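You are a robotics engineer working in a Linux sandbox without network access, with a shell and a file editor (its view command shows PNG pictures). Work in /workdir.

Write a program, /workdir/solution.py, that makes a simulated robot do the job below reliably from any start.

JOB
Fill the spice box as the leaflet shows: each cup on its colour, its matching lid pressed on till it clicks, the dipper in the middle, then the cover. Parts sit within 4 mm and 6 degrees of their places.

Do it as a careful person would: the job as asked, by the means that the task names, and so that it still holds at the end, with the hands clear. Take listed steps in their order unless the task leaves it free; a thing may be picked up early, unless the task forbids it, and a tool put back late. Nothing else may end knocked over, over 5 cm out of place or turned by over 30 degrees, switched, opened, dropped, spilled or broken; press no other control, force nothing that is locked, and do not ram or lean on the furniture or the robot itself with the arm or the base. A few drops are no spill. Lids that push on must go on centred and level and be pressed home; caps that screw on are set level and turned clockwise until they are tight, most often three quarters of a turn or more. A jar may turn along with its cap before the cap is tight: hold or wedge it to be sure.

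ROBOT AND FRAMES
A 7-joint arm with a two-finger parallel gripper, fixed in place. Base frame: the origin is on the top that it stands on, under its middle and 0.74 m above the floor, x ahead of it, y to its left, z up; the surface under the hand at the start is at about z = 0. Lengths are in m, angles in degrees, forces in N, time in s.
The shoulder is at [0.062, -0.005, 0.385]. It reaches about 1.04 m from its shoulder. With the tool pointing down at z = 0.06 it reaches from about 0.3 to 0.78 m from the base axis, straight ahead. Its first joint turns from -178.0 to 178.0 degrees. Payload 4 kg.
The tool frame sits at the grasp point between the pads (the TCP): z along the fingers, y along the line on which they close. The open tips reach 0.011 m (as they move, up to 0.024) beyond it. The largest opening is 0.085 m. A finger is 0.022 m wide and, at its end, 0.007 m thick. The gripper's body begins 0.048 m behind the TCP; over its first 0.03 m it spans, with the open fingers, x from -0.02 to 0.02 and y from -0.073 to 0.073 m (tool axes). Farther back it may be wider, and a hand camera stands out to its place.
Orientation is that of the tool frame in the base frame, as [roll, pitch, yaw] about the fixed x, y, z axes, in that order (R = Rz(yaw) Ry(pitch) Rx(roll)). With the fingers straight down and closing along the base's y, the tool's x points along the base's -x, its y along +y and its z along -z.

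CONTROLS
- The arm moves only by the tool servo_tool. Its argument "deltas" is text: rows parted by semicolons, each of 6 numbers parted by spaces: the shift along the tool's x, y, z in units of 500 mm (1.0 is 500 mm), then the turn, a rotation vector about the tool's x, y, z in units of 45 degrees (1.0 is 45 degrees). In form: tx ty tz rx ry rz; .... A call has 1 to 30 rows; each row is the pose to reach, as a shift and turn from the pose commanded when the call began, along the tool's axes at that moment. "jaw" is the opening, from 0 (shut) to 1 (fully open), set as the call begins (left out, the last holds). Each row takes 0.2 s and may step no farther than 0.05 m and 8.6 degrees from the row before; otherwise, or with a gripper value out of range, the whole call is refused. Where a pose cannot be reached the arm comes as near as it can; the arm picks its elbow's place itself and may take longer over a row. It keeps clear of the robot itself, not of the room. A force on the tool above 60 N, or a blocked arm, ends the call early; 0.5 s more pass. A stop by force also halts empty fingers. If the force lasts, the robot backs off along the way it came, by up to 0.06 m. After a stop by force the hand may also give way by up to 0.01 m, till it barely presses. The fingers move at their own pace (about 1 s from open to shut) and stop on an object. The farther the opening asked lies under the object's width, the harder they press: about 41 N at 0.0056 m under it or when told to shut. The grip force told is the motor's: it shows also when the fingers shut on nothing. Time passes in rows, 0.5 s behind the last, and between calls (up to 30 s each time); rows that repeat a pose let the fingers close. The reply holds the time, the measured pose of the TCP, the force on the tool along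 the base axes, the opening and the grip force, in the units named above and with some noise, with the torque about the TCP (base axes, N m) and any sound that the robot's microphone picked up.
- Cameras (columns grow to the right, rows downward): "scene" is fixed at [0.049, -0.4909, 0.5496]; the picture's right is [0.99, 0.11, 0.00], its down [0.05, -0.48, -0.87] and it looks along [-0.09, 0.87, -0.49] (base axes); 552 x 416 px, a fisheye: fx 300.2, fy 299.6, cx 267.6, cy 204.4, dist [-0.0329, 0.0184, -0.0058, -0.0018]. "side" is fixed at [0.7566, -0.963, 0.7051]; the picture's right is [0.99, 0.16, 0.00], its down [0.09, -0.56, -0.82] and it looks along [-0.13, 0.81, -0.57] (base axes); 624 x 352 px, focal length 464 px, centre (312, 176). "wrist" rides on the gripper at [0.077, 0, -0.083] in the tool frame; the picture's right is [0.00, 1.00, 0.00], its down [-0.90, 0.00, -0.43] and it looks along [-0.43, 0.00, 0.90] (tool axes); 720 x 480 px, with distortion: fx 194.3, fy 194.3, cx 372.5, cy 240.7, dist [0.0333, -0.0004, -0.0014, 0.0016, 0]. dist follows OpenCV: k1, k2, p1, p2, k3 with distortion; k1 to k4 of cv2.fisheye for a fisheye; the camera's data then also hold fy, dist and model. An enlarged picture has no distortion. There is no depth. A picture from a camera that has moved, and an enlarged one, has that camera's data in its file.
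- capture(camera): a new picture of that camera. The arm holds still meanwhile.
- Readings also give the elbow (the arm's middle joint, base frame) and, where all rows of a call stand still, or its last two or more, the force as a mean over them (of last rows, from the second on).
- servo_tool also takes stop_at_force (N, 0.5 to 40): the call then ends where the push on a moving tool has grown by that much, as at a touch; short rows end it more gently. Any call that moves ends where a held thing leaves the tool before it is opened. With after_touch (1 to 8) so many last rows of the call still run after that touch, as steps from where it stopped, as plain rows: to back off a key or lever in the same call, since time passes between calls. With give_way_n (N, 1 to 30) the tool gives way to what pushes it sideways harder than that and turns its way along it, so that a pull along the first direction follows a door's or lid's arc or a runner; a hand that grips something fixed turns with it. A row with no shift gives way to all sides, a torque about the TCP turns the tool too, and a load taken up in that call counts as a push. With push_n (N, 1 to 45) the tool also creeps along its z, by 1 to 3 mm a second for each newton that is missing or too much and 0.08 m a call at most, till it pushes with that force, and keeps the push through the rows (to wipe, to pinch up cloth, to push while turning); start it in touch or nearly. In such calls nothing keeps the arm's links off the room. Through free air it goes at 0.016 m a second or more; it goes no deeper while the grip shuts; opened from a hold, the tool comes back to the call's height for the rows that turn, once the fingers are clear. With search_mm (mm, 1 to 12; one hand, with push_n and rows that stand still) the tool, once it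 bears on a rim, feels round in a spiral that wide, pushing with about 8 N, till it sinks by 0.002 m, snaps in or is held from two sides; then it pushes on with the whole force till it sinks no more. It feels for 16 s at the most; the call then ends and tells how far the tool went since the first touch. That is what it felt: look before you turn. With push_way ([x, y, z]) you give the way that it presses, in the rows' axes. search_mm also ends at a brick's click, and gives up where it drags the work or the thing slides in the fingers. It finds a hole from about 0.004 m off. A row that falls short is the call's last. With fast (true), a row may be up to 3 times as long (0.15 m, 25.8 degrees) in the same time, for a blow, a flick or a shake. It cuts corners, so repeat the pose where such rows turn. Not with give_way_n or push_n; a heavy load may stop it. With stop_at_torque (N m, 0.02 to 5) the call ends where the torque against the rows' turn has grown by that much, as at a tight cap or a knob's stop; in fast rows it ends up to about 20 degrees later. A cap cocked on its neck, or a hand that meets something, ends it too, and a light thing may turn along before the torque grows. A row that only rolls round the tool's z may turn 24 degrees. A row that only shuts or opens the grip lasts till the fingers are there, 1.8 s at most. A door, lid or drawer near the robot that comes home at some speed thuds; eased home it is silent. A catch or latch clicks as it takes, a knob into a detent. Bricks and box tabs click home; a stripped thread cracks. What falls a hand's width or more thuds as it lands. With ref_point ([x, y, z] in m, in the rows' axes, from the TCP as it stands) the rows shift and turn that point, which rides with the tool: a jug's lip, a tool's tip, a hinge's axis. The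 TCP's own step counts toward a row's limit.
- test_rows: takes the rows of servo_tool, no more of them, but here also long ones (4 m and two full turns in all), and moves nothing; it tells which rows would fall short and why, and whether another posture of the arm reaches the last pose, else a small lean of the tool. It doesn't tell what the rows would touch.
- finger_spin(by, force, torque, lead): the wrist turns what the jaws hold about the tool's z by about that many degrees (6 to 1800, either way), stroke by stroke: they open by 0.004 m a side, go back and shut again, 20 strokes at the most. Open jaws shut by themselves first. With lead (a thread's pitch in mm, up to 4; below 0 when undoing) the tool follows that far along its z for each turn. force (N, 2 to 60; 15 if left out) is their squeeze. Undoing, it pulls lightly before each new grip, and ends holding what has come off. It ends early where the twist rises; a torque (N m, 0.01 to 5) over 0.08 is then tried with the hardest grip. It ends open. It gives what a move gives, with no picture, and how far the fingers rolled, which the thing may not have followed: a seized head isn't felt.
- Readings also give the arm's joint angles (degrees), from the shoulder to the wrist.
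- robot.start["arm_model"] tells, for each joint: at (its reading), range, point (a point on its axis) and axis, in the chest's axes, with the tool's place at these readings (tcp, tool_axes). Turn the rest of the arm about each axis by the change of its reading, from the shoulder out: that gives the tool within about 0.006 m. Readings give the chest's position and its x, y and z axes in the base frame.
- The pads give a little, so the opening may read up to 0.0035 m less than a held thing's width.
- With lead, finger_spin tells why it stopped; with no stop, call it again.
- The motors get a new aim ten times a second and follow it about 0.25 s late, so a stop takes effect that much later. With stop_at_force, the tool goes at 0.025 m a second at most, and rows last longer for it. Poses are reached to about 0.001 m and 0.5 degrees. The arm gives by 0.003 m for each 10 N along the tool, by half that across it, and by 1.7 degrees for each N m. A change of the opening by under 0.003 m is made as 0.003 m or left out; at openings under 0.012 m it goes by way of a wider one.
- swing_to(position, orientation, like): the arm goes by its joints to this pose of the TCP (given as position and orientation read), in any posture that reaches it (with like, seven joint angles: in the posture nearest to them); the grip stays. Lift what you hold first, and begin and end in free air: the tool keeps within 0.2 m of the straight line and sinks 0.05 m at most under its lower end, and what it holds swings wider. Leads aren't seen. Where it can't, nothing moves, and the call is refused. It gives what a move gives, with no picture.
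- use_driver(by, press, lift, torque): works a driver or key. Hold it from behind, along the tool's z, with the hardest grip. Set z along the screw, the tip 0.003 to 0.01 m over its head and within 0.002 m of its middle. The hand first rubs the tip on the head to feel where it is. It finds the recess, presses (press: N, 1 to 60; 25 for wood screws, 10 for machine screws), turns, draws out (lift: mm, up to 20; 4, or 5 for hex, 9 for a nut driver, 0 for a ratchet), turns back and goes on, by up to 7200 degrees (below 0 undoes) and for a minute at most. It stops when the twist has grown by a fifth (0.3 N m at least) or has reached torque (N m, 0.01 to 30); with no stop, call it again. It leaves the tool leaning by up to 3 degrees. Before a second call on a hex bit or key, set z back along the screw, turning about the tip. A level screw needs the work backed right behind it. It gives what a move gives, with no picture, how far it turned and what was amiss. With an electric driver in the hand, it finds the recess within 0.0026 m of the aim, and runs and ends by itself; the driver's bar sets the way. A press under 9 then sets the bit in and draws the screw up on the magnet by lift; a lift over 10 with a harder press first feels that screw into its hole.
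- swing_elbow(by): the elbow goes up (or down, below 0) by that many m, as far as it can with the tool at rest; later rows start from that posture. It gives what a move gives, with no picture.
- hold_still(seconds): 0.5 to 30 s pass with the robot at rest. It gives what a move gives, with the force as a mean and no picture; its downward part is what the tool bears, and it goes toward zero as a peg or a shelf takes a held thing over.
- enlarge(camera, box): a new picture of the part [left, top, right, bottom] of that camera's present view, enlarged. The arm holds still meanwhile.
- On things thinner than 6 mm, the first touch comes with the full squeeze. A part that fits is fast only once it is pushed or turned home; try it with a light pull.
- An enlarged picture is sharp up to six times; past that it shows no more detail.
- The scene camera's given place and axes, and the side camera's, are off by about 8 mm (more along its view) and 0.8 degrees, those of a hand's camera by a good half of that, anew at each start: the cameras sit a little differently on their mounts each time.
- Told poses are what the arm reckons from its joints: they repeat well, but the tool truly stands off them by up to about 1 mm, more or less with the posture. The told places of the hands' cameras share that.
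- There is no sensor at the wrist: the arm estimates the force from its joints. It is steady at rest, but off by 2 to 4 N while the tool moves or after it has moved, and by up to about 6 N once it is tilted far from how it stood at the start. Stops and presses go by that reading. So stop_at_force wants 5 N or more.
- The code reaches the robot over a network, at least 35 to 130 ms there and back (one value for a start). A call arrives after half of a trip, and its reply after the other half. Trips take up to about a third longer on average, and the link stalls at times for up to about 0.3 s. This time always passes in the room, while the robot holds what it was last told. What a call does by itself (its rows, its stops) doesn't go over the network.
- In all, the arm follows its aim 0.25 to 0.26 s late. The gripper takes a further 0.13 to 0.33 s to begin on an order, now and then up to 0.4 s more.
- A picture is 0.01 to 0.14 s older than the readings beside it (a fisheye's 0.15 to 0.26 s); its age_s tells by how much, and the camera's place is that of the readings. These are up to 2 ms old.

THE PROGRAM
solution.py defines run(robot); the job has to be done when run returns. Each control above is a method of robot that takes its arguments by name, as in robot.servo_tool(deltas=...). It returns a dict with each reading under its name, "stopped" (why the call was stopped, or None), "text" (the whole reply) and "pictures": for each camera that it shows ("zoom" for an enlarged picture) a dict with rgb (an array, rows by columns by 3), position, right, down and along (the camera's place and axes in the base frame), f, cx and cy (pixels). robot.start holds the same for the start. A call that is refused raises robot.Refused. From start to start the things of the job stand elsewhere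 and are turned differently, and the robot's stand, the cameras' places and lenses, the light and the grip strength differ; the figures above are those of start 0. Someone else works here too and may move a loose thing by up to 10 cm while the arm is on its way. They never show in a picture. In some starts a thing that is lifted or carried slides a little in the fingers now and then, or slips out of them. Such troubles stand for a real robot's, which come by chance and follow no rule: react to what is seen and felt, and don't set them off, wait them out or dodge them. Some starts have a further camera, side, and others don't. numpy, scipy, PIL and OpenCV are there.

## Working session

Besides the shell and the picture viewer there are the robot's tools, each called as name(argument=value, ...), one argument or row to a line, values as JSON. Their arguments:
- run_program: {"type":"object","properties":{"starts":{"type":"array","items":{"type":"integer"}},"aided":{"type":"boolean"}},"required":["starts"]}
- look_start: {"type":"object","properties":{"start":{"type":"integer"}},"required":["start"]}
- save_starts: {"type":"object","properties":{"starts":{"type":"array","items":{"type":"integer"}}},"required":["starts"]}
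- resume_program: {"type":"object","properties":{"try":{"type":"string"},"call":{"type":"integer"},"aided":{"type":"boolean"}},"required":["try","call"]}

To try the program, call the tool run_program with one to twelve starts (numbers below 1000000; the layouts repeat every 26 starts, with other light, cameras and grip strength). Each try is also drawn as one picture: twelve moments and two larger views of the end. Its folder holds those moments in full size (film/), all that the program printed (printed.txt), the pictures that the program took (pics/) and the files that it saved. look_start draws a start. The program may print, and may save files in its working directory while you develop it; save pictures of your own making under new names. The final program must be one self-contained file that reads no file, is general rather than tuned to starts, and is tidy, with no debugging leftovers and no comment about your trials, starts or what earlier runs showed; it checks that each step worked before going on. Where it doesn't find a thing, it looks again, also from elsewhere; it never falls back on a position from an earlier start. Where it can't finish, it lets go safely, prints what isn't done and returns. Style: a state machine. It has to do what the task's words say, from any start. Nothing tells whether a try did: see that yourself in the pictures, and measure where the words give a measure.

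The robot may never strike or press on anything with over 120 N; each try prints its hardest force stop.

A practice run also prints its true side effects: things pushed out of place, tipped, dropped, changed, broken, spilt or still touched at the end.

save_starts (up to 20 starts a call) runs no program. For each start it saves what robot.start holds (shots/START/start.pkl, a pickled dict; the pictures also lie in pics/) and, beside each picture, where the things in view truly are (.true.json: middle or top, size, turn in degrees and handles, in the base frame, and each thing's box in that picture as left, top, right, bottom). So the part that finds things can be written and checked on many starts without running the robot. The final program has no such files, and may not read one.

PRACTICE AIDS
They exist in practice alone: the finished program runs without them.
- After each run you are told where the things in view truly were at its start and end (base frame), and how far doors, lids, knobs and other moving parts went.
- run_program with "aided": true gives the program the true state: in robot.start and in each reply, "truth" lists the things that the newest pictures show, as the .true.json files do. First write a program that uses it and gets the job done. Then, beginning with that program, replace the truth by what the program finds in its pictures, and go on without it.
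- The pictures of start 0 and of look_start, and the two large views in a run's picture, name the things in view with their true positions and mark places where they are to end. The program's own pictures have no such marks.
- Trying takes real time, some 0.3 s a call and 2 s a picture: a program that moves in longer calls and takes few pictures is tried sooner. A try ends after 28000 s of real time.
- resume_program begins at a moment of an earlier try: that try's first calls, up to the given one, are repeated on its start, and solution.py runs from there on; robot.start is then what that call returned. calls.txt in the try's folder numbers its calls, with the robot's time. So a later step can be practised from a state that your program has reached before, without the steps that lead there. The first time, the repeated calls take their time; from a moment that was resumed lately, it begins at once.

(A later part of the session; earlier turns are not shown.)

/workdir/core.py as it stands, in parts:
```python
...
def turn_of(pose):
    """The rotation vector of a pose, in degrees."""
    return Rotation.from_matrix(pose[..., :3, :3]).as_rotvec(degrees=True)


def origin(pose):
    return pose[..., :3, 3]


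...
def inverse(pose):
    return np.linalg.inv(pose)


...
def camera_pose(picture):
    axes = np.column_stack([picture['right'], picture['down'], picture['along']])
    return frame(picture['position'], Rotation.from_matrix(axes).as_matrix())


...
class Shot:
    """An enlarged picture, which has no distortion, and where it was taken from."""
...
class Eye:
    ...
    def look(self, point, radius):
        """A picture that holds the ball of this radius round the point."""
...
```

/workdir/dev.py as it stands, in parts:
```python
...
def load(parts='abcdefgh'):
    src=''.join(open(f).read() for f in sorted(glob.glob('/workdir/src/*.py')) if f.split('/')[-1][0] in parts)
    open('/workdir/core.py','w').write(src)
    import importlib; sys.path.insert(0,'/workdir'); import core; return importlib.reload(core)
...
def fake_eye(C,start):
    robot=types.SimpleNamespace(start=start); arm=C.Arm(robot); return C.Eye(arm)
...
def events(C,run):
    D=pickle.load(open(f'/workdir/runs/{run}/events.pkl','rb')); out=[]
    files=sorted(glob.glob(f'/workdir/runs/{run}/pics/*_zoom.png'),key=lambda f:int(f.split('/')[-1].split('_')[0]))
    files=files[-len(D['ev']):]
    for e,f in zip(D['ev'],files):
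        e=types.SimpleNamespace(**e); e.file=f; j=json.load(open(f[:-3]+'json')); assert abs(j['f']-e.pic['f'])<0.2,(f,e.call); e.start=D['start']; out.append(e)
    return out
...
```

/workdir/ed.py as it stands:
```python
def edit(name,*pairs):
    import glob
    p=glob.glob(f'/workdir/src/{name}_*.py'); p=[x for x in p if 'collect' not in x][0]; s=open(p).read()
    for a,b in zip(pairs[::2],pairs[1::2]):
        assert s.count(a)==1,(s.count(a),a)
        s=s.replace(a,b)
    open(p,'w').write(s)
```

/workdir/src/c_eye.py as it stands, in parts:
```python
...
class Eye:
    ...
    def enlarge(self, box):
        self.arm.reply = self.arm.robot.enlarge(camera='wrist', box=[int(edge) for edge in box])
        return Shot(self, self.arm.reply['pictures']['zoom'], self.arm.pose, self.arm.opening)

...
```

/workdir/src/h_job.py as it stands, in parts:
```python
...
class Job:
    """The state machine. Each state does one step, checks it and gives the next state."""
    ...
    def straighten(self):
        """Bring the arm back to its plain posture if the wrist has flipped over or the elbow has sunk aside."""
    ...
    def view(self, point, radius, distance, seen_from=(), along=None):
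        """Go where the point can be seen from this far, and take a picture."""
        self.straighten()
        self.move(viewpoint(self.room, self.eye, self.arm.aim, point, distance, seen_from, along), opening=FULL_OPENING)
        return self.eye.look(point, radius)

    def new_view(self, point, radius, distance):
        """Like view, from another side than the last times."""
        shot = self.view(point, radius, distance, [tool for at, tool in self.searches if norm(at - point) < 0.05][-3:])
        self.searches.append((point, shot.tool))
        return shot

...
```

```bash
cd /workdir && cat src/h_job.py
```

```text
# ---------------------------------------------------------------------------------------------
# The job
# ---------------------------------------------------------------------------------------------

WHOLE_VIEW = (0, 0, 720, 480)
RINGS = ((0.36, 15, (80, 27, -27, -80)), (0.43, 35, (55, 18, -18, -55)), (0.38, 25, (70, 35, 0, -35, -70)))
TILES = (((-0.11, -0.1), (-0.13, 0.09), (-0.39, 0.09), (-0.38, -0.08)), ((-0.25, 0.0), (0.05, 0.1), (0.06, -0.14)),
         ((-0.25, -0.2), (-0.55, 0.0), (0.33, 0.1), (0.33, -0.12)))
TABLE = patch([0.35, 0.0], 0.85, 0.008, BOARD_TOP)
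TABLE = TABLE[(norm(TABLE) > 0.2) & (norm(TABLE) < 1.0) & (TABLE[:, 0] > -0.15)]
TOUCH = 8.0                       # N
PRESSES = ((18.0, 0.001), (30.0, 0.0015), (40.0, 0.002), (40.0, 0.003))     # N, and m a row
SQUEEZE = 0.007                   # the jaws are told to shut this far under a thing's width
ENTRY = 0.016                     # above its place, a thing is lowered slowly from here on
MAX_TRIES = 9


class Job:
    """The state machine. Each state does one step, checks it and gives the next state."""

    def __init__(self, robot):
        self.robot, self.arm, self.room = robot, Arm(robot), Room()
        self.eye = Eye(self.arm)
        self.thing = self.room.box          # what the present step is about
        self.grasp = self.goal = None
        self.holding = self.stopover = self.inspected = False
        self.overviews, self.rings = [], []
        self.views = []                     # close pictures of the thing
        self.searches = []                  # the points that were looked at, each with the pose it was seen from
        self.shunned = []                   # poses in which a grip failed

    def run(self):
        state = self.survey
        while state is not None:
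            try:
                state = state()
            except (Trouble, self.robot.Refused) as trouble:
                print(f'{self.thing.name}: {trouble}')
                self.thing.tries += 1
                state = self.recover if self.thing.tries < MAX_TRIES else self.give_up
        undone = [thing.name for thing in self.room.parts if not thing.placed]
        print(f'Not done: {", ".join(undone)}.' if undone else 'The spice box is filled and covered.')

    # Moving

    def move(self, goal, *onward, opening=None):
        """Go to the goal by a clear way, and straight on through further poses."""
        points = hand_points(max(self.arm.opening, opening or 0.0))
        if self.holding:
            points = np.vstack([points, carry(inverse(self.grasp.tool), self.thing.shape.skin)])
        held = self.thing if self.holding else None
        self.arm.go(*route(self.room, self.arm.aim, self.arm.twist, goal, points, held), *onward, opening=opening)

    def straighten(self):
        """Bring the arm back to its plain posture if the wrist has flipped over or the elbow has sunk aside."""
        joints = self.arm.joints
        if abs(joints[4]) > 110:            # flipping back moves the hand least where it is in line with the forearm
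            side = 0.0 if self.room.board.pose is None else bearing(self.room.on_board(-0.25, 0.0) - SHOULDER)
            twist = np.copysign(90.0, joints[4])
            self.move(hand_pose(0.5 * heading(side) + [SHOULDER[0], 0.0, 0.5], side, 55) @ spin(-twist))
            self.arm.repose([side, 10, 0, 100, 0, 10, twist])
        elif abs(joints[2]) > 40:
            self.arm.raise_elbow()

    def held_pose(self):
        return self.arm.pose @ inverse(self.grasp.tool)

    def shortfall(self):
        return self.held_pose()[2, 3] - self.goal[2, 3]

    def lift(self):
        """Take the held thing straight up till it passes over the others."""
        lowest = carry(self.held_pose(), self.thing.shape.skin)[:, 2].min()
        self.arm.go(raised(self.arm.aim, max(self.room.carrying_height(self.thing) - lowest, 0.0)), step=0.02)

    def hover(self):
        """The tool's pose with the held thing over its goal, as high as it is carried."""
        return raised(self.goal, max(self.room.carrying_height(self.thing) - self.goal[2, 3], 0.02)) @ self.grasp.tool

    def let_go(self):
        self.arm.jaws(self.grasp.width + LOOSE)
        self.holding, self.arm.aim = False, self.arm.pose
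        self.arm.go(backed(self.arm.aim), step=0.02)

    def lower_and_let_go(self):
        self.arm.feel(raised(self.arm.aim, -self.arm.aim[2, 3]), TOUCH, step=0.004)
        self.thing.pose = self.held_pose()
        self.let_go()

    # Looking

    def view(self, point, radius, distance, seen_from=(), along=None):
        """Go where the point can be seen from this far, and take a picture."""
        self.straighten()
        self.move(viewpoint(self.room, self.eye, self.arm.aim, point, distance, seen_from, along), opening=FULL_OPENING)
        return self.eye.look(point, radius)

    def new_view(self, point, radius, distance):
        """Like view, from another side than the last times."""
        shot = self.view(point, radius, distance, [tool for at, tool in self.searches if norm(at - point) < 0.05][-3:])
        self.searches.append((point, shot.tool))
        return shot

    def side_view(self, seen_from=()):
        """A close picture of the part; of a standing dipper, one that faces its handle."""
        thing = self.thing
        along = 0.3 * thing.pose[:3, 0] - UP if thing.shape is DIPPER and tilt(thing.pose) < 45 else None
        return self.view(thing.middle, thing.shape.radius + 0.015, 0.2, seen_from, along)

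    def look_at_thing(self):
        return self.eye.look(self.thing.middle, self.thing.shape.radius + 0.015)

    def scan(self, name, finder, anew=False):
        """Take overviews, ring by ring round the robot, till the finder is sure of its thing."""
        if anew:
            self.overviews, self.rings = [], list(RINGS)
        while True:
            pose, share = finder([shot.without([]) for shot in self.overviews])
            if share > SURE:
                return pose
            if not self.rings:
                raise Trouble(f'the {name} is not to be seen')
            reach, lean, bearings = self.rings.pop(0)
            for side in np.copysign(1.0, self.arm.aim[1, 3]) * np.array(bearings):
                self.move(hand_pose(reach * heading(side) + [SHOULDER[0], 0.0, 0.35], side, lean), opening=FULL_OPENING)
                self.overviews.append(self.eye.enlarge(WHOLE_VIEW))

    def scan_for_cover(self, anew=False):
        places = TABLE[norm(TABLE - origin(self.room.box.pose)) > 0.2]
        self.room.cover.pose = self.scan('cover', lambda views: find_cover(places, views), anew)

    def study_box(self, shots, distance):
        """Add three pictures of the box from unlike sides, and calibrate the camera on all of them."""
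        box = self.room.box
        shots += [self.new_view(box.middle, 0.135, distance) for _ in range(3)]
        box.pose = calibrate(self.eye, box.pose, shots)

    def measure_box(self, shot):
        """See where the box is, if that is about where it was."""
        room = self.room
        shot = shot.without(room.known(but=room.box))
        pose, share = polish(BOX, seeds_round(BOX, room.box.pose, 0.006, 0.001, around(3, 1)), [shot], SLIDES_AND_SPINS)
        if share > SURE:
            room.move_box(pose)
        return share > SURE

    def measure_cup(self, cup, shot):
        pose, share = polish(CUP, seeds_round(CUP, cup.pose, 0.004, 0.001), [shot], SLIDES)
        found = share > SURE and has_its_colour(cup, pose, shot)
        if found:
            cup.pose = pose
        return found

    def measure_held(self):
        """See how the thing sits in the fingers. False if it isn't there."""
        self.thing.pose = self.held_pose()
        shot = self.look_at_thing()
        pose, share = find_held(self.thing.shape, self.grasp, shot)
        if share > SURE:
            self.thing.pose, self.grasp = pose, Grasp(inverse(pose) @ shot.tool, self.grasp.width, self.grasp.cost)
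        return share > SURE

    def measure_thing(self, shots):
        thing = self.thing
        pose = recognise(thing, shots, self.room.levels_at(thing.middle, thing.shape))
        if pose is None:
            thing.lose()
            raise Trouble('it is not where it was')
        thing.pose = pose

    # The states

    def survey(self):
        """Find the box, calibrate the camera on it, and find what stands round it."""
        room, shots = self.room, []
        room.box.pose = self.scan('box', lambda views: find_box(TABLE, views), anew=True)
        self.study_box(shots, 0.42)
        self.scan_for_cover()
        room.board.pose = self.scan('board', lambda views: find_board(room.box, room.cover, views))
        room.leaflet.pose = self.scan('leaflet', lambda views: find_leaflet(room.board.pose, views))
        self.study_box(shots, 0.24)
        room.box.pose = turned_by_colours(room, room.box.pose, [shot.without([]) for shot in shots[3:]])
        self.overviews = []
        return self.list_parts

    def list_parts(self):
        """Find the loose cups, lids and the dipper, looking farther afield for what is missing."""
        room, shots = self.room, []
        wanted = [thing for thing in room.parts[:-1] if not thing.placed]
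        places = carry(room.board.pose, grid(around(0.66, 0.004), around(0.3, 0.004), [0.0]))
        for tiles in TILES:
            shots += [self.new_view(room.on_board(*tile), 0.19, 0.38) for tile in tiles]
            take_stock(room, wanted, places, shots)
            wanted = [thing for thing in wanted if thing.pose is None]
            if not wanted:
                break
        if self.thing in wanted:
            raise Trouble('it is not to be seen')
        return self.choose_part

    def choose_part(self):
        """Go on with the first part that isn't in its place; one that keeps failing waits for those of its kind."""
        undone = [thing for thing in self.room.parts if not thing.placed]
        if not undone:
            return self.finish
        thing = min((thing for thing in undone if thing.shape is undone[0].shape), key=lambda thing: thing.tries // 3)
        self.thing, self.views = thing, []
        if thing.pose is None:
            return self.seek
        if thing is self.room.cover and not self.inspected and not self.room.is_over_box(thing):
            return self.inspect
        return self.approach

    def inspect(self):
        """Before the cover goes on, measure the box and see that all is still in it."""
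        room = self.room
        shot = self.new_view(room.box.middle, 0.125, 0.22)
        if not self.measure_box(shot):
            return self.seek_box
        for part in room.lids + [room.dipper]:
            part.placed = recognise(part, [shot], room.levels_at(part.middle, part.shape)) is not None
        self.inspected = True
        return self.choose_part

    def approach(self):
        """Choose a grasp, stand off from it and make sure of the part's pose and colour."""
        room, thing = self.room, self.thing
        if room.in_place(thing):
            self.views = [self.side_view()]
            return self.check
        self.grasp = plan_grasp(room, thing, self.arm.aim, self.shunned)
        stand_offs = [backed(thing.pose @ self.grasp.tool)] if self.grasp else []
        there = any(norm(origin(way)) < 0.03 and norm(turn_of(way)) < 20
                    for way in (inverse(self.arm.aim) @ pose for pose in stand_offs))
        to_take = (1 if self.grasp and thing.shape.round and room.stands_flat(thing) else 2) - len(self.views)
        if to_take < 0 and not self.grasp:
            raise Trouble('there is no way to grip it')
        if to_take < 0 or (to_take == 0 and there):
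            return self.grip
        if to_take == 2 or not self.grasp or (there and self.views):
            self.views.append(self.side_view(stand_offs + [shot.tool for shot in self.views[-1:]]))
        else:
            self.straighten()
            self.move(stand_offs[0], opening=self.grasp.width + WIDE)
            self.views.append(self.look_at_thing())
        self.measure_thing(self.views[-2:])
        return self.approach

    def grip(self):
        """Go down round the part, ready to stop at a touch, and shut the jaws on it."""
        tool = self.thing.pose @ self.grasp.tool
        self.shunned.append(tool)
        self.move(backed(tool), backed(tool, 0.052), backed(tool, 0.035), opening=self.grasp.width + WIDE)
        if self.arm.feel(tool, TOUCH, step=0.004) and norm(origin(self.arm.pose) - origin(tool)) > 0.002:
            raise Trouble('the fingers touched something')
        self.arm.jaws(self.grasp.width - SQUEEZE)
        if not self.arm.grips(self.grasp.width):
            raise Trouble('the jaws did not shut on it as they should')
        self.holding, self.shunned, self.thing.clicked = True, [], False
        return self.carry_over

    def carry_over(self):
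        """Take the part to over its place, or to a stopover if this grasp won't do there."""
        if self.thing is self.room.cover and not self.inspected:
            return self.put_aside
        self.lift()
        self.goal, self.stopover = plan_landing(self.room, self.thing, self.grasp, self.arm.aim)
        hover = self.hover()
        aside = shifted(hover, -0.03 * heading(yaw_and_lean(hover)[0]))     # from here the cup shows beside its lid
        self.move(aside if self.thing.shape is LID and np.isfinite(strain(aside)) else hover)
        return self.align

    def align(self):
        """Measure the place and then the part in the fingers, and bring the one over the other."""
        room, thing = self.room, self.thing
        thing.pose = self.held_pose()
        if not self.stopover and thing is not room.cover:
            target = room.cups[thing.colour] if thing.shape is LID else room.box
            shot = self.eye.look(target.middle, target.shape.radius + 0.01)
            if not (self.measure_box(shot) if target is room.box else self.measure_cup(target, shot.without([thing]))):
                return self.seek_box
        if not self.measure_held():
            raise Trouble('it is not to be seen in the fingers')
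        self.goal, stopover = plan_landing(room, thing, self.grasp, self.arm.aim)
        if stopover != self.stopover:
            return self.carry_over
        hover, entry = self.hover(), raised(self.goal, ENTRY) @ self.grasp.tool
        self.move(hover, *np.linspace(hover, entry, 5) if thing is not room.cover else [])
        return self.set_down

    def set_down(self):
        """Lower the part till it bears, and tell from the height whether it went in."""
        tool = self.goal @ self.grasp.tool
        self.arm.heard, self.inspected = '', False
        touched = self.thing is self.room.cover and self.arm.feel(raised(tool, ENTRY), TOUCH, step=0.004)
        if not (touched or self.arm.feel(raised(tool, -0.008), TOUCH)):
            raise Trouble('it met nothing to stand on')
        to_press = self.thing.shape is LID and not self.stopover
        allowed = 0.0055 if to_press else 0.0035
        if allowed < self.shortfall() < ENTRY - 0.001:
            self.arm.feel_round(10.0, 0.003)
        if self.shortfall() > allowed:
            raise Trouble(f'it bears {1000 * self.shortfall():.0f} mm too high')
        return self.press if to_press else self.release

    def press(self):
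        """Press the lid straight down, harder each time, till it clicks."""
        for force, step in PRESSES:
            start = self.arm.aim
            if not self.arm.feel(raised(start, -0.012 - force * GIVE), force, step):
                self.arm.follow([start])
            if 'snap' in self.arm.heard or 'click' in self.arm.heard:
                self.thing.clicked = True
                return self.release
        raise Trouble('it does not click')

    def release(self):
        self.thing.pose = self.goal
        self.let_go()
        if self.stopover:
            return self.choose_part
        self.views = [self.side_view() if self.thing is self.room.dipper else self.look_at_thing()]
        return self.check

    def check(self):
        """See that the part is in its place. If it seems not to be, the box may have shifted under it."""
        room, thing = self.room, self.thing
        self.measure_thing(self.views)
        if not room.in_place(thing) and thing is not room.cover:
            if not self.measure_box(self.new_view(room.box.middle, 0.125, 0.22)):
                return self.seek_box
        if not room.in_place(thing):
            raise Trouble('it does not sit as it should')
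        thing.placed = True
        return self.choose_part

    def recover(self):
        """After any trouble: get clear, and go on from what the hand turns out to hold."""
        if self.thing is self.room.box:
            return self.survey
        if self.holding and self.thing.clicked:
            return self.release
        if self.holding and self.arm.grips(self.grasp.width):
            self.lift()
            self.straighten()
            return self.carry_over if self.measure_held() else self.put_aside
        if self.holding:
            self.holding, self.thing.pose = False, self.held_pose()
            self.thing.lose()
        if self.grasp and self.room.clearance(self.arm.pose, hand_points(self.arm.opening)) < 0.02:
            self.let_go()
        return self.choose_part

    def put_aside(self):
        """Set the part down at a free spot, however it sits in the fingers, to begin anew with it."""
        self.lift()
        self.goal, _ = plan_landing(self.room, self.thing, self.grasp, self.arm.aim, aside=True)
        self.move(self.hover())
        self.lower_and_let_go()
        return self.choose_part

    def seek(self):
        """Look for the part round where it went missing, and then everywhere."""
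        room, thing = self.room, self.thing
        if thing.lost_at is not None:
            middle = thing.lost_at * [1, 1, 0]
            shots = [self.new_view(middle + 0.03 * UP, 0.12 + thing.shape.radius, 0.33) for _ in range(2)]
            if thing is room.cover:
                pose, share = find_cover(patch(middle, 0.16, 0.008, BOARD_TOP), shots)
                thing.pose = pose if share > SURE else None
            else:
                take_stock(room, [thing], patch(middle, 0.16, 0.004, 0.0), shots)
        if thing.pose is None and thing is room.cover:
            self.scan_for_cover(anew=True)
        return self.list_parts if thing.pose is None else self.choose_part

    def seek_box(self):
        """Find the box anew, with all that is in it."""
        room = self.room
        room.box.tries += 1
        if room.box.tries > MAX_TRIES:
            return self.give_up
        if self.holding:
            self.move(max((raised(self.arm.aim, by) for by in (0.0, 0.04, 0.08, 0.12)),
                          key=lambda tool: tool[2, 3] * np.isfinite(strain(tool))))
            self.thing.pose = self.held_pose()
            shot = self.eye.look(room.box.middle, 0.23).without([self.thing])
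        else:
            shot = self.new_view(room.box.middle, 0.23, 0.35)
        pose, share = find_filled_box(room, shot)
        if share > SURE:
            room.move_box(turned_by_colours(room, pose, [shot]))
            return self.carry_over if self.holding else self.choose_part
        if self.holding:
            return self.put_aside
        raise Trouble('the box is not to be seen')

    def finish(self):
        """Take the hand well clear."""
        self.arm.follow([raised(self.arm.aim, 0.08)], opening=FULL_OPENING)

    def give_up(self):
        """Set down what the hand holds, at a free spot if it gets there, and take the hand clear."""
        for way_out in (self.release if self.thing.clicked else self.put_aside, self.lower_and_let_go):
            if self.holding:
                with suppress(Trouble, self.robot.Refused):
                    way_out()
        return self.finish


def run(robot):
    Job(robot).run()
```

```bash
cd /workdir && cat src/z_dev.py build.sh dev.py ed.py; ls runs | tail -30
```

```text
# ---- development wrapper ----
import pickle, time, traceback, copy, resource
_NAMES={'yellow cup':'turmeric cup','red cup':'chilli cup','white cup':'salt cup','green cup':'cardamom cup','black cup':'pepper cup','dipper':'brass dipper','cover':'spice box cover','box':'spice box',**{f'{c} lid':f'{c} knobbed lid' for c in('yellow','red','white','green','black')}}
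def run(robot):
    np.set_printoptions(precision=1,suppress=True,legacy='1.25',linewidth=200)
    G=globals(); LOG=open('log.txt','w',buffering=1); EV=[]; T={}; t0=time.time(); n=[0]; cur=['start']
    def log(*a): print(*a,file=LOG)
    def snap(): 
        return dict(state=cur[0],thing=job.thing.name,call=n[0],opening=job.arm.opening,error=job.eye.error.copy(),cal=job.eye.calibrated,
            poses={t.name:(None if t.pose is None else t.pose.copy(),t.placed) for t in [job.room.box,job.room.board,job.room.leaflet]+job.room.parts},
            grasp=job.grasp and (job.grasp.tool.copy(),job.grasp.width),goal=job.goal,holding=job.holding,aim=job.arm.aim.copy(),tool=job.arm.pose,truth=dict(T))
    class R:
        Refused=robot.Refused; start=robot.start
        def __getattr__(s,k):
            def f(**kw):
                z=getattr(robot,k)(**kw); n[0]+=1
                for t in z.get('truth') or []: T[t['name']]=dict(t,call=n[0])
                if k=='enlarge': job.arm.reply=z; EV.append(dict(snap(),pic={a:b for a,b in z['pictures']['zoom'].items() if a!='rgb'}))
                else:
                    ex=[l for l in z['text'].splitlines() if l.startswith('heard')]+([z['stopped'][:70]] if z['stopped'] else [])
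                    if 'search_mm' in kw: ex.append(' | '.join(l for l in z['text'].splitlines() if 'search' in l or 'feel' in l or 'felt' in l or 'touch' in l))
                    if ex or 'stop_at_force' in kw or cur[0] in('grip','release'): log('      #%d'%n[0],(np.array(z['position'])*1000),'F',z['force'],'op %.1f'%(z['opening']*1000),z['grasp_force'],kw.get('stop_at_force',''),*ex)
                    if JOINTS or 'short' in z['text']: log('        J#%d'%n[0],k if k!='servo_tool' else '',z['joint angles'],'elbow %.2f'%z['elbow'][2],'twist %.0f'%twist_of(job.arm.aim),*[l[:200] for l in z['text'].splitlines() if 'short' in l or 'reach' in l])
                    low[0]=min(low[0],z['elbow'][2])
                return z
            return f
    low=[1.]
    job=Job(R())
    def miss(t):
        if t.pose is None: return t.name+' NONE'
        s='%s %s t%.1f'%(t.name,origin(t.pose)*1000,tilt(t.pose))+('' if t.shape.round else ' y%.1f'%bearing(t.pose[:3,0]))
        tr=T.get(_NAMES.get(t.name))
        if tr and tr['call']>=n[0]-1: s+=' ERR %s t%s y%s'%((origin(t.pose)+axis(t.pose)*max(x[2] for x in t.shape.solids)/2-tr['centre'])*1000,tr['tilt'],tr['yaw'])
        return s
    def spy(name,show):
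        fn=G[name]
        def f(*a,**k):
            r=fn(*a,**k); log('     ',name,show(r,a)); return r
        G[name]=f
    sh=lambda r,a:'None' if r[0] is None else '%s t%.1f y%.0f share %.2f'%(origin(r[0])*1000,tilt(r[0]),bearing(r[0][:3,0]),r[1])
    for k in('find_box','find_cover','find_board','find_leaflet','find_filled_box'): spy(k,sh)
    spy('find_held',lambda r,a:sh(r,a)+' slid %s turn %s'%((lambda d:(origin(d)*1000,turn_of(d)))(inverse(a[2].tool)@r[0]@a[1].tool)))
    spy('calibrate',lambda r,a:'%s %s %s'%(origin(r)*1000,origin(a[0].error)*1000,turn_of(a[0].error).round(2).tolist()))
    spy('plan_grasp',lambda r,a:r and 'w%.0f lean %.0f pick twist %.0f lean %s'%(r.width*1000,angle_between(axis(r.tool),-UP),twist_of(a[1].pose@r.tool),yaw_and_lean(a[1].pose@r.tool)[1]))
    spy('plan_landing',lambda r,a:'%s stopover %s twist %.0f'%(origin(r[0])*1000,r[1],twist_of(r[0]@a[2].tool)))
    ex=G['examine']
    def examine(*a,**k):
        r=ex(*a,**k)
        if cur[0] in('approach','check','inspect'): log('      examine',len(a[2]),sh(r,a))
        return r
    G['examine']=examine; ft=G['polish']
    def fit(shape,*a,**k):
        r=ft(shape,*a,**k)
        if cur[0] in('align','inspect','check') and len(a)==3 and len(a[0])>30 and (shape is BOX or cur[0]=='align'): log('      fit',sh(r,a))
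        return r
    G['polish']=fit
    def wrap_state(name):
        fn=getattr(job,name)
        def f():
            cur[0]=name; log('#%d %.0fs t=%.0f %s [%s]'%(n[0],time.time()-t0,job.arm.reply['clock'],name.upper(),job.thing.name))
            try: r=fn()
            except Exception as e:
                log('   !!',repr(e)); raise
            if name=='list_parts' and ONLY: job.room.parts.sort(key=lambda t:t.name not in ONLY)
            if name=='check' and ONLY and all(t.placed for t in job.room.parts if t.name in ONLY): return job.finish
            if name in('list_parts',): [log('     ',miss(t)) for t in job.room.parts]
            if name in('approach','check','seek'): log('     ',miss(job.thing),'' if name!='check' else 'goal %s y%.1f'%(origin(job.goal)*1000,bearing(job.goal[:3,0])))
            if name=='set_down': log('      short %.1f lateral %s'%((job.held_pose()[2,3]-job.goal[2,3])*1000,origin(job.held_pose()-job.goal)[:2]*1000))
            if name=='press': log('      short %.1f'%((job.held_pose()[2,3]-job.goal[2,3])*1000))
            return r
        setattr(job,name,f)
    for k in STATES: wrap_state(k)
    try: job.run()
    except Exception: log(traceback.format_exc()); print(traceback.format_exc()[-900:])
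    finally:
        print('real %.0fs calls %d pics %d elbow %.2f mem %d'%(time.time()-t0,n[0],len(EV),low[0],resource.getrusage(0).ru_maxrss/1024))
        start=dict(robot.start); start['pictures']={'wrist':start['pictures']['wrist']}
        pickle.dump(dict(start=start,ev=EV,end=snap()),open('events.pkl','wb'))
import os
ONLY=open('/workdir/only.txt').read().split(',') if os.path.exists('/workdir/only.txt') else None; JOINTS=True
STATES='survey list_parts choose_part inspect put_aside approach grip carry_over align set_down press release check recover seek seek_box finish give_up'.split()
#!/bin/sh
cd /workdir; cat src/[a-h]_*.py > solution.py; [ "$1" = final ] || cat src/z_dev.py >> solution.py; python3 -m pyflakes solution.py 2>/dev/null; python3 -c "import solution"
import json,numpy as np,cv2,pickle,glob,types,time,sys
def load(parts='abcdefgh'):
    src=''.join(open(f).read() for f in sorted(glob.glob('/workdir/src/*.py')) if f.split('/')[-1][0] in parts)
    open('/workdir/core.py','w').write(src)
    import importlib; sys.path.insert(0,'/workdir'); import core; return importlib.reload(core)
def draw(C,shot,items,crop=None,size=None):
    im=shot.rgb[...,::-1].copy(); k=1
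    if crop is not None:
        c=shot.pixels(crop[0]); h=crop[1]*shot.scale(crop[0]); k=size/(2*h)
        M=np.array([[k,0,size/2-k*c[0]],[0,k,size/2-k*c[1]]]); im=cv2.warpAffine(im,M,(size,size),flags=cv2.INTER_CUBIC)
    else: M=np.array([[1,0,0],[0,1,0.]])
    for shape,pose,col in items:
        px,n,w=(a[0] for a in shape.project(pose[None],shot)); cl=C.sample(shot.clear,px)
        for p,ww,c in zip(px@M[:,:2].T+M[:,2],w,cl):
            if ww>0.3 and np.abs(p).max()<3000: cv2.circle(im,(int(p[0]*16),int(p[1]*16)),16,col if c>0.99 else (128,128,128),-1,cv2.LINE_AA,4)
    return im
def sheet(ims,cols,out):
    h=max(i.shape[0] for i in ims); w=max(i.shape[1] for i in ims); rows=(len(ims)+cols-1)//cols
    S=np.zeros((rows*h,cols*w,3),np.uint8)
    for k,i in enumerate(ims): S[k//cols*h:k//cols*h+i.shape[0],k%cols*w:k%cols*w+i.shape[1]]=i
    cv2.imwrite(out,S)
def label(im,t): cv2.putText(im,t,(3,14),0,0.45,(0,0,0),3); cv2.putText(im,t,(3,14),0,0.45,(0,255,255),1); return im
def fake_eye(C,start):
    robot=types.SimpleNamespace(start=start); arm=C.Arm(robot); return C.Eye(arm)
def survey(C,path):
    D=pickle.load(open(path,'rb')); eye=fake_eye(C,D['start'])
    S={}
    for r in D['log']: S.setdefault(r['what'],[]).append(C.Shot(eye,r['pic'],C.camera_pose(r['pic'])@C.inverse(eye.told_mount),r['opening']))
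    T={k:C.shifted(C.spin(float(t['yaw'])),[*t['centre'][:2],t['foot_top_z'][0]]) for k,t in D['truth'].items() if 'foot_top_z' in t}
    return eye,S,T,D['truth']
def err(C,p,t,per=360):
    if p is None: return 'None'
    return '%s %.1f'%(((p-t)[:3,3]*1000).round(1),(C.bearing(p[:3,0])-C.bearing(t[:3,0])+per/2)%per-per/2)
NAMES={'yellow cup':'turmeric cup','red cup':'chilli cup','white cup':'salt cup','green cup':'cardamom cup','black cup':'pepper cup','dipper':'brass dipper','cover':'spice box cover','box':'spice box',**{f'{c} lid':f'{c} knobbed lid' for c in('yellow','red','white','green','black')}}
def centre(C,t): return C.origin(t.pose)+C.axis(t.pose)*max(s[2] for s in t.shape.solids)/2
def events(C,run):
    D=pickle.load(open(f'/workdir/runs/{run}/events.pkl','rb')); out=[]
    files=sorted(glob.glob(f'/workdir/runs/{run}/pics/*_zoom.png'),key=lambda f:int(f.split('/')[-1].split('_')[0]))
    files=files[-len(D['ev']):]
    for e,f in zip(D['ev'],files):
        e=types.SimpleNamespace(**e); e.file=f; j=json.load(open(f[:-3]+'json')); assert abs(j['f']-e.pic['f'])<0.2,(f,e.call); e.start=D['start']; out.append(e)
    return out
def shot_of(C,e,error=None):
    eye=fake_eye(C,e.start); eye.error=e.error if error is None else error; eye.calibrated=e.cal
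    return C.Shot(eye,dict(e.pic,rgb=cv2.imread(e.file)[...,::-1].copy()),getattr(e,'tool',e.aim),e.opening)
def room_of(C,e):
    room=C.Room()
    for t in [room.box,room.board,room.leaflet]+room.parts: t.pose,t.placed=e.poses[t.name]
    return room,next(t for t in [room.box]+room.parts if t.name==e.thing)
def edit(name,*pairs):
    import glob
    p=glob.glob(f'/workdir/src/{name}_*.py'); p=[x for x in p if 'collect' not in x][0]; s=open(p).read()
    for a,b in zip(pairs[::2],pairs[1::2]):
        assert s.count(a)==1,(s.count(a),a)
        s=s.replace(a,b)
    open(p,'w').write(s)
005_start4
006_start4
007_start4
008_start0
008_start19
009_start0
009_start1
009_start15
009_start6
009_start9
010_start4
010_start9
011_start0
011_start13
011_start41
011_start53
011_start6
011_start9
012_start0
012_start10
012_start15
012_start18
012_start2
012_start21
012_start23
012_start25
012_start3
012_start5
012_start6
012_start9
```

```bash
cd /workdir && sed -n 200,245p runs/012_start6/calls.txt | cut -c1-150; grep -n 'J#2[0-4][0-9] ' runs/012_start6/log.txt | cut -c1-170
```

```text
200 417.1 s servo_tool
201 417.1 s enlarge
202 419.5 s servo_tool
203 422.5 s servo_tool
204 423.7 s servo_tool
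205 425.3 s servo_tool
206 430.0 s servo_tool
207 430.1 s enlarge
208 436.0 s servo_tool
209 436.1 s enlarge
210 440.8 s servo_tool
211 443.4 s servo_tool
212 445.3 s servo_tool
213 447.1 s servo_tool
214 451.0 s servo_tool
215 451.1 s enlarge
216 453.7 s servo_tool
217 456.8 s servo_tool
218 458.2 s servo_tool
219 459.8 s servo_tool
220 465.0 s servo_tool
221 465.1 s enlarge
222 471.7 s servo_tool
223 471.8 s enlarge
224 476.5 s servo_tool
225 479.1 s servo_tool
226 480.5 s servo_tool
227 482.3 s servo_tool
228 486.5 s servo_tool
229 486.6 s enlarge
230 486.9 s enlarge
231 489.3 s servo_tool
232 492.1 s servo_tool
233 493.6 s servo_tool
234 495.2 s servo_tool
235 497.7 s servo_tool
236 500.5 s servo_tool
237 500.6 s enlarge
238 504.5 s servo_tool
239 504.6 s enlarge
240 508.2 s servo_tool
241 508.3 s enlarge
242 510.8 s servo_tool
243 510.9 s enlarge
244 513.7 s servo_tool
245 513.8 s enlarge
473:        J#200 [4.1, 72.3, -47.9, 54.7, 34.4, 83.3, 134.1] elbow 0.52 twist 22
477:        J#202 [4.4, 77.3, -46.1, 55.1, 36.0, 77.9, 135.0] elbow 0.48 twist 154
480:        J#203 [4.9, 78.7, -45.4, 54.6, 36.4, 77.0, 135.1] elbow 0.47 twist 154
484:        J#204 [4.9, 78.7, -45.4, 54.6, 36.4, 77.0, 135.1] elbow 0.47 twist 154
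486:        J#205 [6.0, 75.1, -46.3, 47.5, 34.2, 85.9, 137.8] elbow 0.50 twist 154
492:        J#206 [5.8, 51.5, -23.0, 87.4, 20.4, 43.6, 50.1] elbow 0.65 twist 155
497:        J#208 [45.8, 63.5, -11.2, 127.1, -54.3, -66.4, -3.0] elbow 0.57 twist 66
505:        J#210 [43.1, 66.7, -9.9, 122.4, -51.5, -65.0, -1.5] elbow 0.55 twist -59
507:        J#211 [41.2, 69.6, -8.1, 117.9, -49.1, -63.3, -0.9] elbow 0.53 twist -56
509:        J#212 [41.2, 69.6, -8.1, 117.9, -49.1, -63.4, -0.9] elbow 0.53 twist -52
511:        J#213 [41.0, 55.1, -8.9, 123.2, -55.1, -57.4, 7.2] elbow 0.63 twist -52
513:        J#214 [-14.9, 73.0, -54.6, 70.2, -156.8, -76.8, 114.5] elbow 0.51 twist -53
517:        J#216 [-8.9, 82.5, -53.7, 60.5, -149.7, -82.1, 124.9] elbow 0.45 twist -43
520:        J#217 [-8.3, 83.7, -52.0, 59.7, -150.1, -80.9, 126.2] elbow 0.44 twist -34
524:        J#218 [-8.0, 83.5, -51.9, 59.7, -150.0, -81.0, 125.8] elbow 0.44 twist -34
526:        J#219 [-7.0, 81.2, -53.7, 49.7, -151.1, -91.7, 128.4] elbow 0.45 twist -34
532:        J#220 [-8.9, 58.3, -56.1, 103.1, -121.8, -55.7, 131.1] elbow 0.61 twist -32
537:        J#222 [-6.5, 48.6, -41.4, 100.5, -144.8, -44.4, 63.0] elbow 0.67 twist 0
545:        J#224 [-4.0, 51.9, -37.9, 100.9, -143.2, -40.3, 62.3] elbow 0.65 twist -86
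547:        J#225 [-2.0, 55.4, -35.2, 101.3, -140.3, -36.2, 59.9] elbow 0.63 twist -86
549:        J#226 [-2.0, 55.4, -35.2, 101.3, -140.3, -36.2, 59.9] elbow 0.63 twist -86
551:        J#227 [-6.3, 46.7, -42.6, 99.5, -147.2, -47.1, 64.3] elbow 0.68 twist -86
553:        J#228 [-40.5, 52.2, -68.4, 119.4, -120.0, -61.9, 163.8] elbow 0.65 twist -86
558:        J#231 [-35.7, 57.9, -59.7, 122.1, -109.5, -55.3, 154.4] elbow 0.61 twist 43
561:        J#232 [-34.7, 59.5, -57.6, 122.2, -107.0, -54.0, 152.7] elbow 0.60 twist 41
565:        J#233 [-34.6, 59.5, -57.6, 122.3, -106.9, -54.0, 152.6] elbow 0.60 twist 41
567:        J#234 [-38.0, 52.0, -65.7, 119.6, -119.2, -59.8, 160.9] elbow 0.65 twist 41
569:        J#235 [-39.0, 98.7, -112.4, 123.0, -95.0, -117.5, 175.2] elbow 0.33 twist 40 out of reach, approached as far as the arm can: row 6 (row 6: joint 6, 7 at its e
573:        J#236 [-52.4, 68.9, -111.0, 125.8, -115.7, -91.7, 117.1] elbow 0.54 twist 77
574:        J#238 [-62.9, 55.6, -93.4, 118.0, -127.6, -71.1, 39.4] elbow 0.63 twist 17
577:        J#240 [-22.1, 61.9, -100.7, 104.9, -115.9, -91.3, 102.5] elbow 0.59 twist -78
578:        J#242 [-29.8, 66.5, -94.8, 82.2, -109.1, -95.7, 116.0] elbow 0.56 twist -16
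579:        J#244 [2.4, 72.1, -88.1, 36.5, -98.4, -93.9, 158.3] elbow 0.52 twist -16
580:        J#246 [3.2, 70.0, -91.5, 61.8, -101.1, -92.1, 143.7] elbow 0.54 twist 0
581:        J#248 [-11.1, 68.5, -93.1, 69.7, -106.8, -96.9, 138.7] elbow 0.55 twist 0
```

```bash
cd /workdir && cat > mk_test.py <<'E'
import sys
src=''.join(open(f'/workdir/src/{n}').read() for n in ['a_base.py','b_arm.py','c_eye.py','d_shape.py','e_room.py','f_find.py','g_plan.py','h_job.py'])
open('/workdir/solution.py','w').write(src+'\n\n'+open(sys.argv[1]).read())
E
cat > u1.py <<'E'
def run(robot):
    import pickle
    D=pickle.load(open('/workdir/runs/012_start6/events.pkl','rb'))
    print(sorted(robot.start.keys()), list(robot.start.get('pictures',{})))
    if 'wrist' not in robot.start.get('pictures',{}):
        z=robot.capture(camera='wrist'); print(sorted(z.keys())); robot.start.update(z)
    job=Job(robot)
    e=[e for e in D['ev'] if e['call']<=221][-1]
    for t in [job.room.box,job.room.board,job.room.leaflet]+job.room.parts: t.pose,t.placed=e['poses'][t.name]
    print('J',job.arm.joints)
    z=robot.enlarge(camera='wrist',box=[0,0,720,480]); print(sorted(z.keys())); print(z['text'][:600])
    for i in range(3):
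        job.straighten(); print('J',job.arm.joints, job.arm.reply['clock'], job.arm.reply['text'][:300].replace('\n',' | '))
    s=job.view(job.room.box.middle,0.13,0.25); print('J',job.arm.joints)
E
python3 mk_test.py u1.py
```

```text
(no output)
```

resume_program(
  try="012_start6",
  call=220,
)

```text
start 6: the program crashed; ended at 481 s after 6 calls; force stops 0; side effects: none; picture: runs/013_start6/film.png
truly, at the start (base frame, m): spice box middle [0.389, 0.0, 0.024], turned -44.0 degrees; chilli cup middle [0.741, 0.164, 0.033], turned 167.0 degrees; turmeric cup middle [0.535, 0.108, 0.033], turned 45.0 degrees; pepper cup middle [0.569, 0.047, 0.033], turned -148.0 degrees; cardamom cup middle [0.853, 0.267, 0.021], turned -22.0 degrees; salt cup middle [0.67, 0.099, 0.033], turned 60.0 degrees; brass dipper middle [0.8, 0.333, 0.014], turned 131.0 degrees; spice box cover middle [0.234, -0.193, 0.062], turned 45.0 degrees; red knobbed lid middle [0.531, 0.234, 0.025], turned 45.0 degrees; yellow knobbed lid middle [0.682, 0.243, 0.025], turned -18.0 degrees; black knobbed lid middle [0.593, 0.382, 0.021], turned 126.0 degrees; green knobbed lid middle [0.596, 0.169, 0.025], turned 45.0 degrees; white knobbed lid middle [0.432, 0.22, 0.021], turned 32.0 degrees; spice box leaflet middle [0.627, -0.189, 0.133], turned -134.0 degrees; orange t-shirt middle [0.338, -0.482, 0.036], its own corners (two of the hem, then the upper outer ends) [[0.398, -0.535, 0.005], [0.341, -0.489, 0.005], [0.373, -0.377, 0.005], [0.323, -0.575, 0.005]], the middle of its top edge [0.295, -0.406, 0.009], 20% lying open; laundry tub middle [0.347, -0.477, 0.035], turned -135.0 degrees
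truly, at the end (base frame, m): spice box middle [0.39, 0.001, 0.024], turned -44.0 degrees; chilli cup middle [0.434, 0.047, 0.045], turned 137.0 degrees; turmeric cup middle [0.446, -0.025, 0.045], turned 45.0 degrees; pepper cup middle [0.382, -0.059, 0.045], turned -161.0 degrees; cardamom cup middle [0.33, -0.008, 0.045], turned -125.0 degrees; salt cup middle [0.362, 0.058, 0.045], turned 61.0 degrees; brass dipper middle [0.498, 0.197, 0.042], turned -157.0 degrees; spice box cover middle [0.234, -0.193, 0.062], turned 45.0 degrees; red knobbed lid middle [0.434, 0.047, 0.072], turned 30.0 degrees; yellow knobbed lid middle [0.446, -0.025, 0.072], turned -45.0 degrees; black knobbed lid middle [0.382, -0.059, 0.072], turned 91.0 degrees; green knobbed lid middle [0.33, -0.008, 0.072], turned 31.0 degrees; white knobbed lid middle [0.362, 0.058, 0.072], turned 8.0 degrees; pale work board middle [0.446, 0.019, 0.006], turned -135.0 degrees; spice box leaflet middle [0.627, -0.189, 0.133], turned -134.0 degrees
truly, parts that move: light switch rocker turns from -7 (shut) to 7 (open) degrees: 7 at the start, 7 to 7 on the way, 7 at the end
ning', 'orientation', 'pictures', 'position', 'stopped', 'text', 'torque'] []
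['pictures', 'stopped', 'taken', 'text']
J [-8.9, 58.3, -56.1, 103.1, -121.8, -55.7, 131.1]
['1.05 times; it has an f, cx and cy of its own', 'pictures', 'stopped', 'text']
1.05 times; it has an f, cx and cy of its own
J [-0.4, -5.6, -16.9, 118.9, -17.6, 12.1, -72.4] 476.7 clock: 476.7 | position: [0.5311, 0.1639, 0.4998] | orientation: [-125.1, 0.2, -70.5] | force: [-1.8, -2.3, 1.0] | torque: [0.23, -0.1, 0.52] | opening: 0.0852 | grasp_force: 0.1 | joint angles: [-0.4, -5.6, -16.9, 118.9, -17.6, 12.1, -72.4] | elbow: [0.017, -0.005, 0.803] | chest position: [-0.0, -0.0001, 0.3847] | ch
J [-0.4, -5.6, -16.9, 118.9, -17.6, 12.1, -72.4] 476.7 clock: 476.7 | position: [0.5311, 0.1639, 0.4998] | orientation: [-125.1, 0.2, -70.5] | force: [-1.8, -2.3, 1.0] | torque: [0.23, -0.1, 0.52] | opening: 0.0852 | grasp_force: 0.1 | joint angles: [-0.4, -5.6, -16.9, 118.9, -17.6, 12.1, -72.4] | elbow: [0.017, -0.005, 0.803] | chest position: [-0.0, -0.0001, 0.3847] | ch
J [-0.4, -5.6, -16.9, 118.9, -17.6, 12.1, -72.4] 476.7 clock: 476.7 | position: [0.5311, 0.1639, 0.4998] | orientation: [-125.1, 0.2, -70.5] | force: [-1.8, -2.3, 1.0] | torque: [0.23, -0.1, 0.52] | opening: 0.0852 | grasp_force: 0.1 | joint angles: [-0.4, -5.6, -16.9, 118.9, -17.6, 12.1, -72.4] | elbow: [0.017, -0.005, 0.803] | chest position: [-0.0, -0.0001, 0.3847] | ch
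Traceback (most recent call last):
  File "solution.py", line 1763, in run
    s=job.view(job.room.box.middle,0.13,0.25); print('J',job.arm.joints)
  File "solution.py", line 1431, in view
    return self.eye.look(point, radius)
           ~~~~~~~~~~~~~^^^^^^^^^^^^^^^
  File "solution.py", line 439, in look
    return self.enlarge([*(middle - half), *(middle + half)])
           ~~~~~~~~~~~~^^^^^^^^^^^^^^^^^^^^^^^^^^^^^^^^^^^^^^
  File "solution.py", line 428, in enlarge
    return Shot(self, self.arm.reply['pictures']['zoom'], self.arm.pose, self.arm.opening)
                                                          ^^^^^^^^^^^^^
  File "solution.py", line 221, in pose
    axes = Rotation.from_euler('xyz', self.reply['orientation'], degrees=True).as_matrix()
                                      ~~~~~~~~~~^^^^^^^^^^^^^^^
KeyError: 'orientation'
```

```bash
cd /workdir && cat > t28.py <<'E'
from dev import *
C=load(); np.set_printoptions(precision=2,suppress=True,linewidth=200)
for run in sorted(glob.glob('runs/012_*')):
    D=pickle.load(open(run+'/events.pkl','rb')); eye=fake_eye(C,D['start'])
    M=np.array([C.inverse(e['tool'])@C.camera_pose(e['pic']) for e in D['ev'] if 'tool' in e])
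    if not len(M): print(run,'no tool'); continue
    d=C.inverse(eye.told_mount)@M
    print(run,len(M),'med',np.median(C.origin(d),0)*1000,np.median(C.turn_of(d),0),'sd',C.origin(d).std(0)*1000,C.turn_of(d).std(0),'max',np.abs(C.origin(d)-np.median(C.origin(d),0)).max()*1000, 'abs',np.median(C.origin(M),0)*1000)
E
python3 t28.py
```

```text
runs/012_start0 no tool
runs/012_start10 no tool
runs/012_start15 no tool
runs/012_start18 no tool
runs/012_start2 no tool
runs/012_start21 no tool
runs/012_start23 no tool
runs/012_start25 no tool
runs/012_start3 no tool
runs/012_start5 no tool
runs/012_start6 no tool
runs/012_start9 no tool
```

```bash
cd /workdir && python3 - <<'E'
from ed import edit
edit('c',"""        self.arm.reply = self.arm.robot.enlarge(camera='wrist', box=[int(edge) for edge in box])
        return Shot(self, self.arm.reply['pictures']['zoom'], self.arm.pose, self.arm.opening)""","""        reply = self.arm.robot.enlarge(camera='wrist', box=[int(edge) for edge in box])
        return Shot(self, reply['pictures']['zoom'], self.arm.pose, self.arm.opening)""")
edit('z',"if k=='enlarge': job.arm.reply=z; EV.append","if k=='enlarge': EV.append")
E
sed -i 's/    s=job.view(job.room.box.middle,0.13,0.25).*/    for k in range(4):\n        s=job.new_view(job.room.box.middle,0.13,0.25); print("J",job.arm.joints, (origin(inverse(s.tool)@s.told)*1000).round(2), (origin(job.eye.told_mount)*1000).round(2))/' u1.py
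sed -i "s/for i in range(3):/job.arm.raise_elbow(); print('E',job.arm.joints,job.arm.reply['text'][-300:]); print(job.arm.pose-job.arm.aim)\n    for i in range(1):/" u1.py
python3 mk_test.py u1.py
```

```text
(no output)
```

resume_program(
  try="012_start6",
  call=220,
)

```text
start 6: the program ran to its end; ended at 505 s after 15 calls; force stops 0; side effects: none; picture: runs/014_start6/film.png
truly, at the start (base frame, m): spice box middle [0.389, 0.0, 0.024], turned -44.0 degrees; chilli cup middle [0.741, 0.164, 0.033], turned 167.0 degrees; turmeric cup middle [0.535, 0.108, 0.033], turned 45.0 degrees; pepper cup middle [0.569, 0.047, 0.033], turned -148.0 degrees; cardamom cup middle [0.853, 0.267, 0.021], turned -22.0 degrees; salt cup middle [0.67, 0.099, 0.033], turned 60.0 degrees; brass dipper middle [0.8, 0.333, 0.014], turned 131.0 degrees; spice box cover middle [0.234, -0.193, 0.062], turned 45.0 degrees; red knobbed lid middle [0.531, 0.234, 0.025], turned 45.0 degrees; yellow knobbed lid middle [0.682, 0.243, 0.025], turned -18.0 degrees; black knobbed lid middle [0.593, 0.382, 0.021], turned 126.0 degrees; green knobbed lid middle [0.596, 0.169, 0.025], turned 45.0 degrees; white knobbed lid middle [0.432, 0.22, 0.021], turned 32.0 degrees; spice box leaflet middle [0.627, -0.189, 0.133], turned -134.0 degrees; orange t-shirt middle [0.338, -0.482, 0.036], its own corners (two of the hem, then the upper outer ends) [[0.398, -0.535, 0.005], [0.341, -0.489, 0.005], [0.373, -0.377, 0.005], [0.323, -0.575, 0.005]], the middle of its top edge [0.295, -0.406, 0.009], 20% lying open; laundry tub middle [0.347, -0.477, 0.035], turned -135.0 degrees
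truly, at the end (base frame, m): spice box middle [0.39, 0.001, 0.024], turned -44.0 degrees; chilli cup middle [0.434, 0.047, 0.045], turned 137.0 degrees; turmeric cup middle [0.446, -0.025, 0.045], turned 45.0 degrees; pepper cup middle [0.382, -0.059, 0.045], turned -161.0 degrees; cardamom cup middle [0.33, -0.008, 0.045], turned -125.0 degrees; salt cup middle [0.362, 0.058, 0.045], turned 61.0 degrees; brass dipper middle [0.498, 0.197, 0.042], turned -157.0 degrees; spice box cover middle [0.234, -0.193, 0.062], turned 45.0 degrees; red knobbed lid middle [0.434, 0.047, 0.072], turned 30.0 degrees; yellow knobbed lid middle [0.446, -0.025, 0.072], turned -45.0 degrees; black knobbed lid middle [0.382, -0.059, 0.072], turned 91.0 degrees; green knobbed lid middle [0.33, -0.008, 0.072], turned 31.0 degrees; white knobbed lid middle [0.362, 0.058, 0.072], turned 8.0 degrees; pale work board middle [0.446, 0.019, 0.006], turned -135.0 degrees; spice box leaflet middle [0.627, -0.189, 0.133], turned -134.0 degrees
truly, parts that move: light switch rocker turns from -7 (shut) to 7 (open) degrees: 7 at the start, 7 to 7 on the way, 7 at the end
['arm_model', 'chest axes', 'chest position', 'clock', 'elbow', 'force', 'grasp_force', 'joint angles', "joints allow a turn about the tool's z of", 'opening', 'orientation', 'pictures', 'position', 'stopped', 'text', 'torque'] []
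['pictures', 'stopped', 'taken', 'text']
J [-8.9, 58.3, -56.1, 103.1, -121.8, -55.7, 131.1]
['1.05 times; it has an f, cx and cy of its own', 'pictures', 'stopped', 'text']
1.05 times; it has an f, cx and cy of its own
E [13.0, 44.1, -16.9, 103.8, -160.7, -37.0, 163.1] 11, -0.22, -0.05]
opening: 0.0852
grasp_force: 0.1
joint angles: [13.0, 44.1, -16.9, 103.8, -160.7, -37.0, 163.1]
elbow: [0.3451, 0.06, 0.688]
out of reach, approached as far as the arm can: row 1
chest position: [-0.0, -0.0001, 0.3847]
chest axes: [[1.0, 0.0, 0.0], [0.0, 1.0, 0.0], [0.0, 0.0, 1.0]]
[[ 7.21904768e-04 -1.64768508e-03 -7.47423099e-04  2.00000000e-04]
 [-1.58774578e-03 -7.47423099e-04  1.64768508e-03  1.00000000e-04]
 [ 0.00000000e+00 -1.74415619e-03  1.52206380e-06  3.00000000e-04]
 [ 0.00000000e+00  0.00000000e+00  0.00000000e+00  0.00000000e+00]]
J [-1.0, -5.8, -17.7, 119.5, -17.1, 10.9, -72.7] 479.9 clock: 479.9 | position: [0.531, 0.1638, 0.5001] | orientation: [-124.5, -0.3, -70.6] | force: [-1.2, -2.0, 0.9] | torque: [0.3, -0.13, 0.28] | opening: 0.0852 | grasp_force: 0.0 | joint angles: [-1.0, -5.8, -17.7, 119.5, -17.1, 10.9, -72.7] | elbow: [0.0161, -0.005, 0.803] | chest position: [-0.0, -0.0001, 0.3847] | c
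J [19.1, 18.9, 17.0, 133.4, -7.7, 25.5, -25.9] [ 75.89  -0.95 -81.15] [ 76.49  -0.4  -81.16]
J [0.2, 24.5, -9.0, 122.4, 18.0, 38.0, 51.9] [ 76.37   0.39 -81.27] [ 76.49  -0.4  -81.16]
J [16.0, 22.5, 30.0, 129.5, -35.9, 33.7, -77.1] [ 74.44   0.1  -80.99] [ 76.49  -0.4  -81.16]
J [-18.2, 22.4, -28.6, 130.7, 35.2, 27.5, 110.8] [ 75.92   0.81 -81.11] [ 76.49  -0.4  -81.16]
```

```bash
cd /workdir && cat > u1.py <<'E'
def run(robot):
    import pickle
    np.set_printoptions(precision=2,suppress=True,linewidth=200)
    D=pickle.load(open('/workdir/runs/012_start6/events.pkl','rb'))
    job=Job(robot)
    e=[e for e in D['ev'] if e['call']<=40][-1]
    for t in [job.room.box,job.room.board,job.room.leaflet]+job.room.parts: t.pose,t.placed=e['poses'][t.name]
    print('start',origin(job.eye.told_mount)*1000,turn_of(job.eye.told_mount))
    for k in range(6):
        s=job.new_view(job.room.box.middle,0.13,0.25); m=inverse(s.tool)@s.told
        a=job.arm.aim
        job.arm.reply=robot.hold_still(seconds=0.5); m2=inverse(job.arm.pose)@s.told
        s2=job.eye.look(job.room.box.middle,0.13); m3=inverse(job.arm.pose)@s2.told
        print(origin(m)*1000,turn_of(m),'| held',origin(m2)*1000,turn_of(m2),'| 2nd',origin(m3)*1000,turn_of(m3),'| aim',origin(inverse(a)@job.arm.pose)*1000)
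E
python3 mk_test.py u1.py
```

```text
(no output)
```

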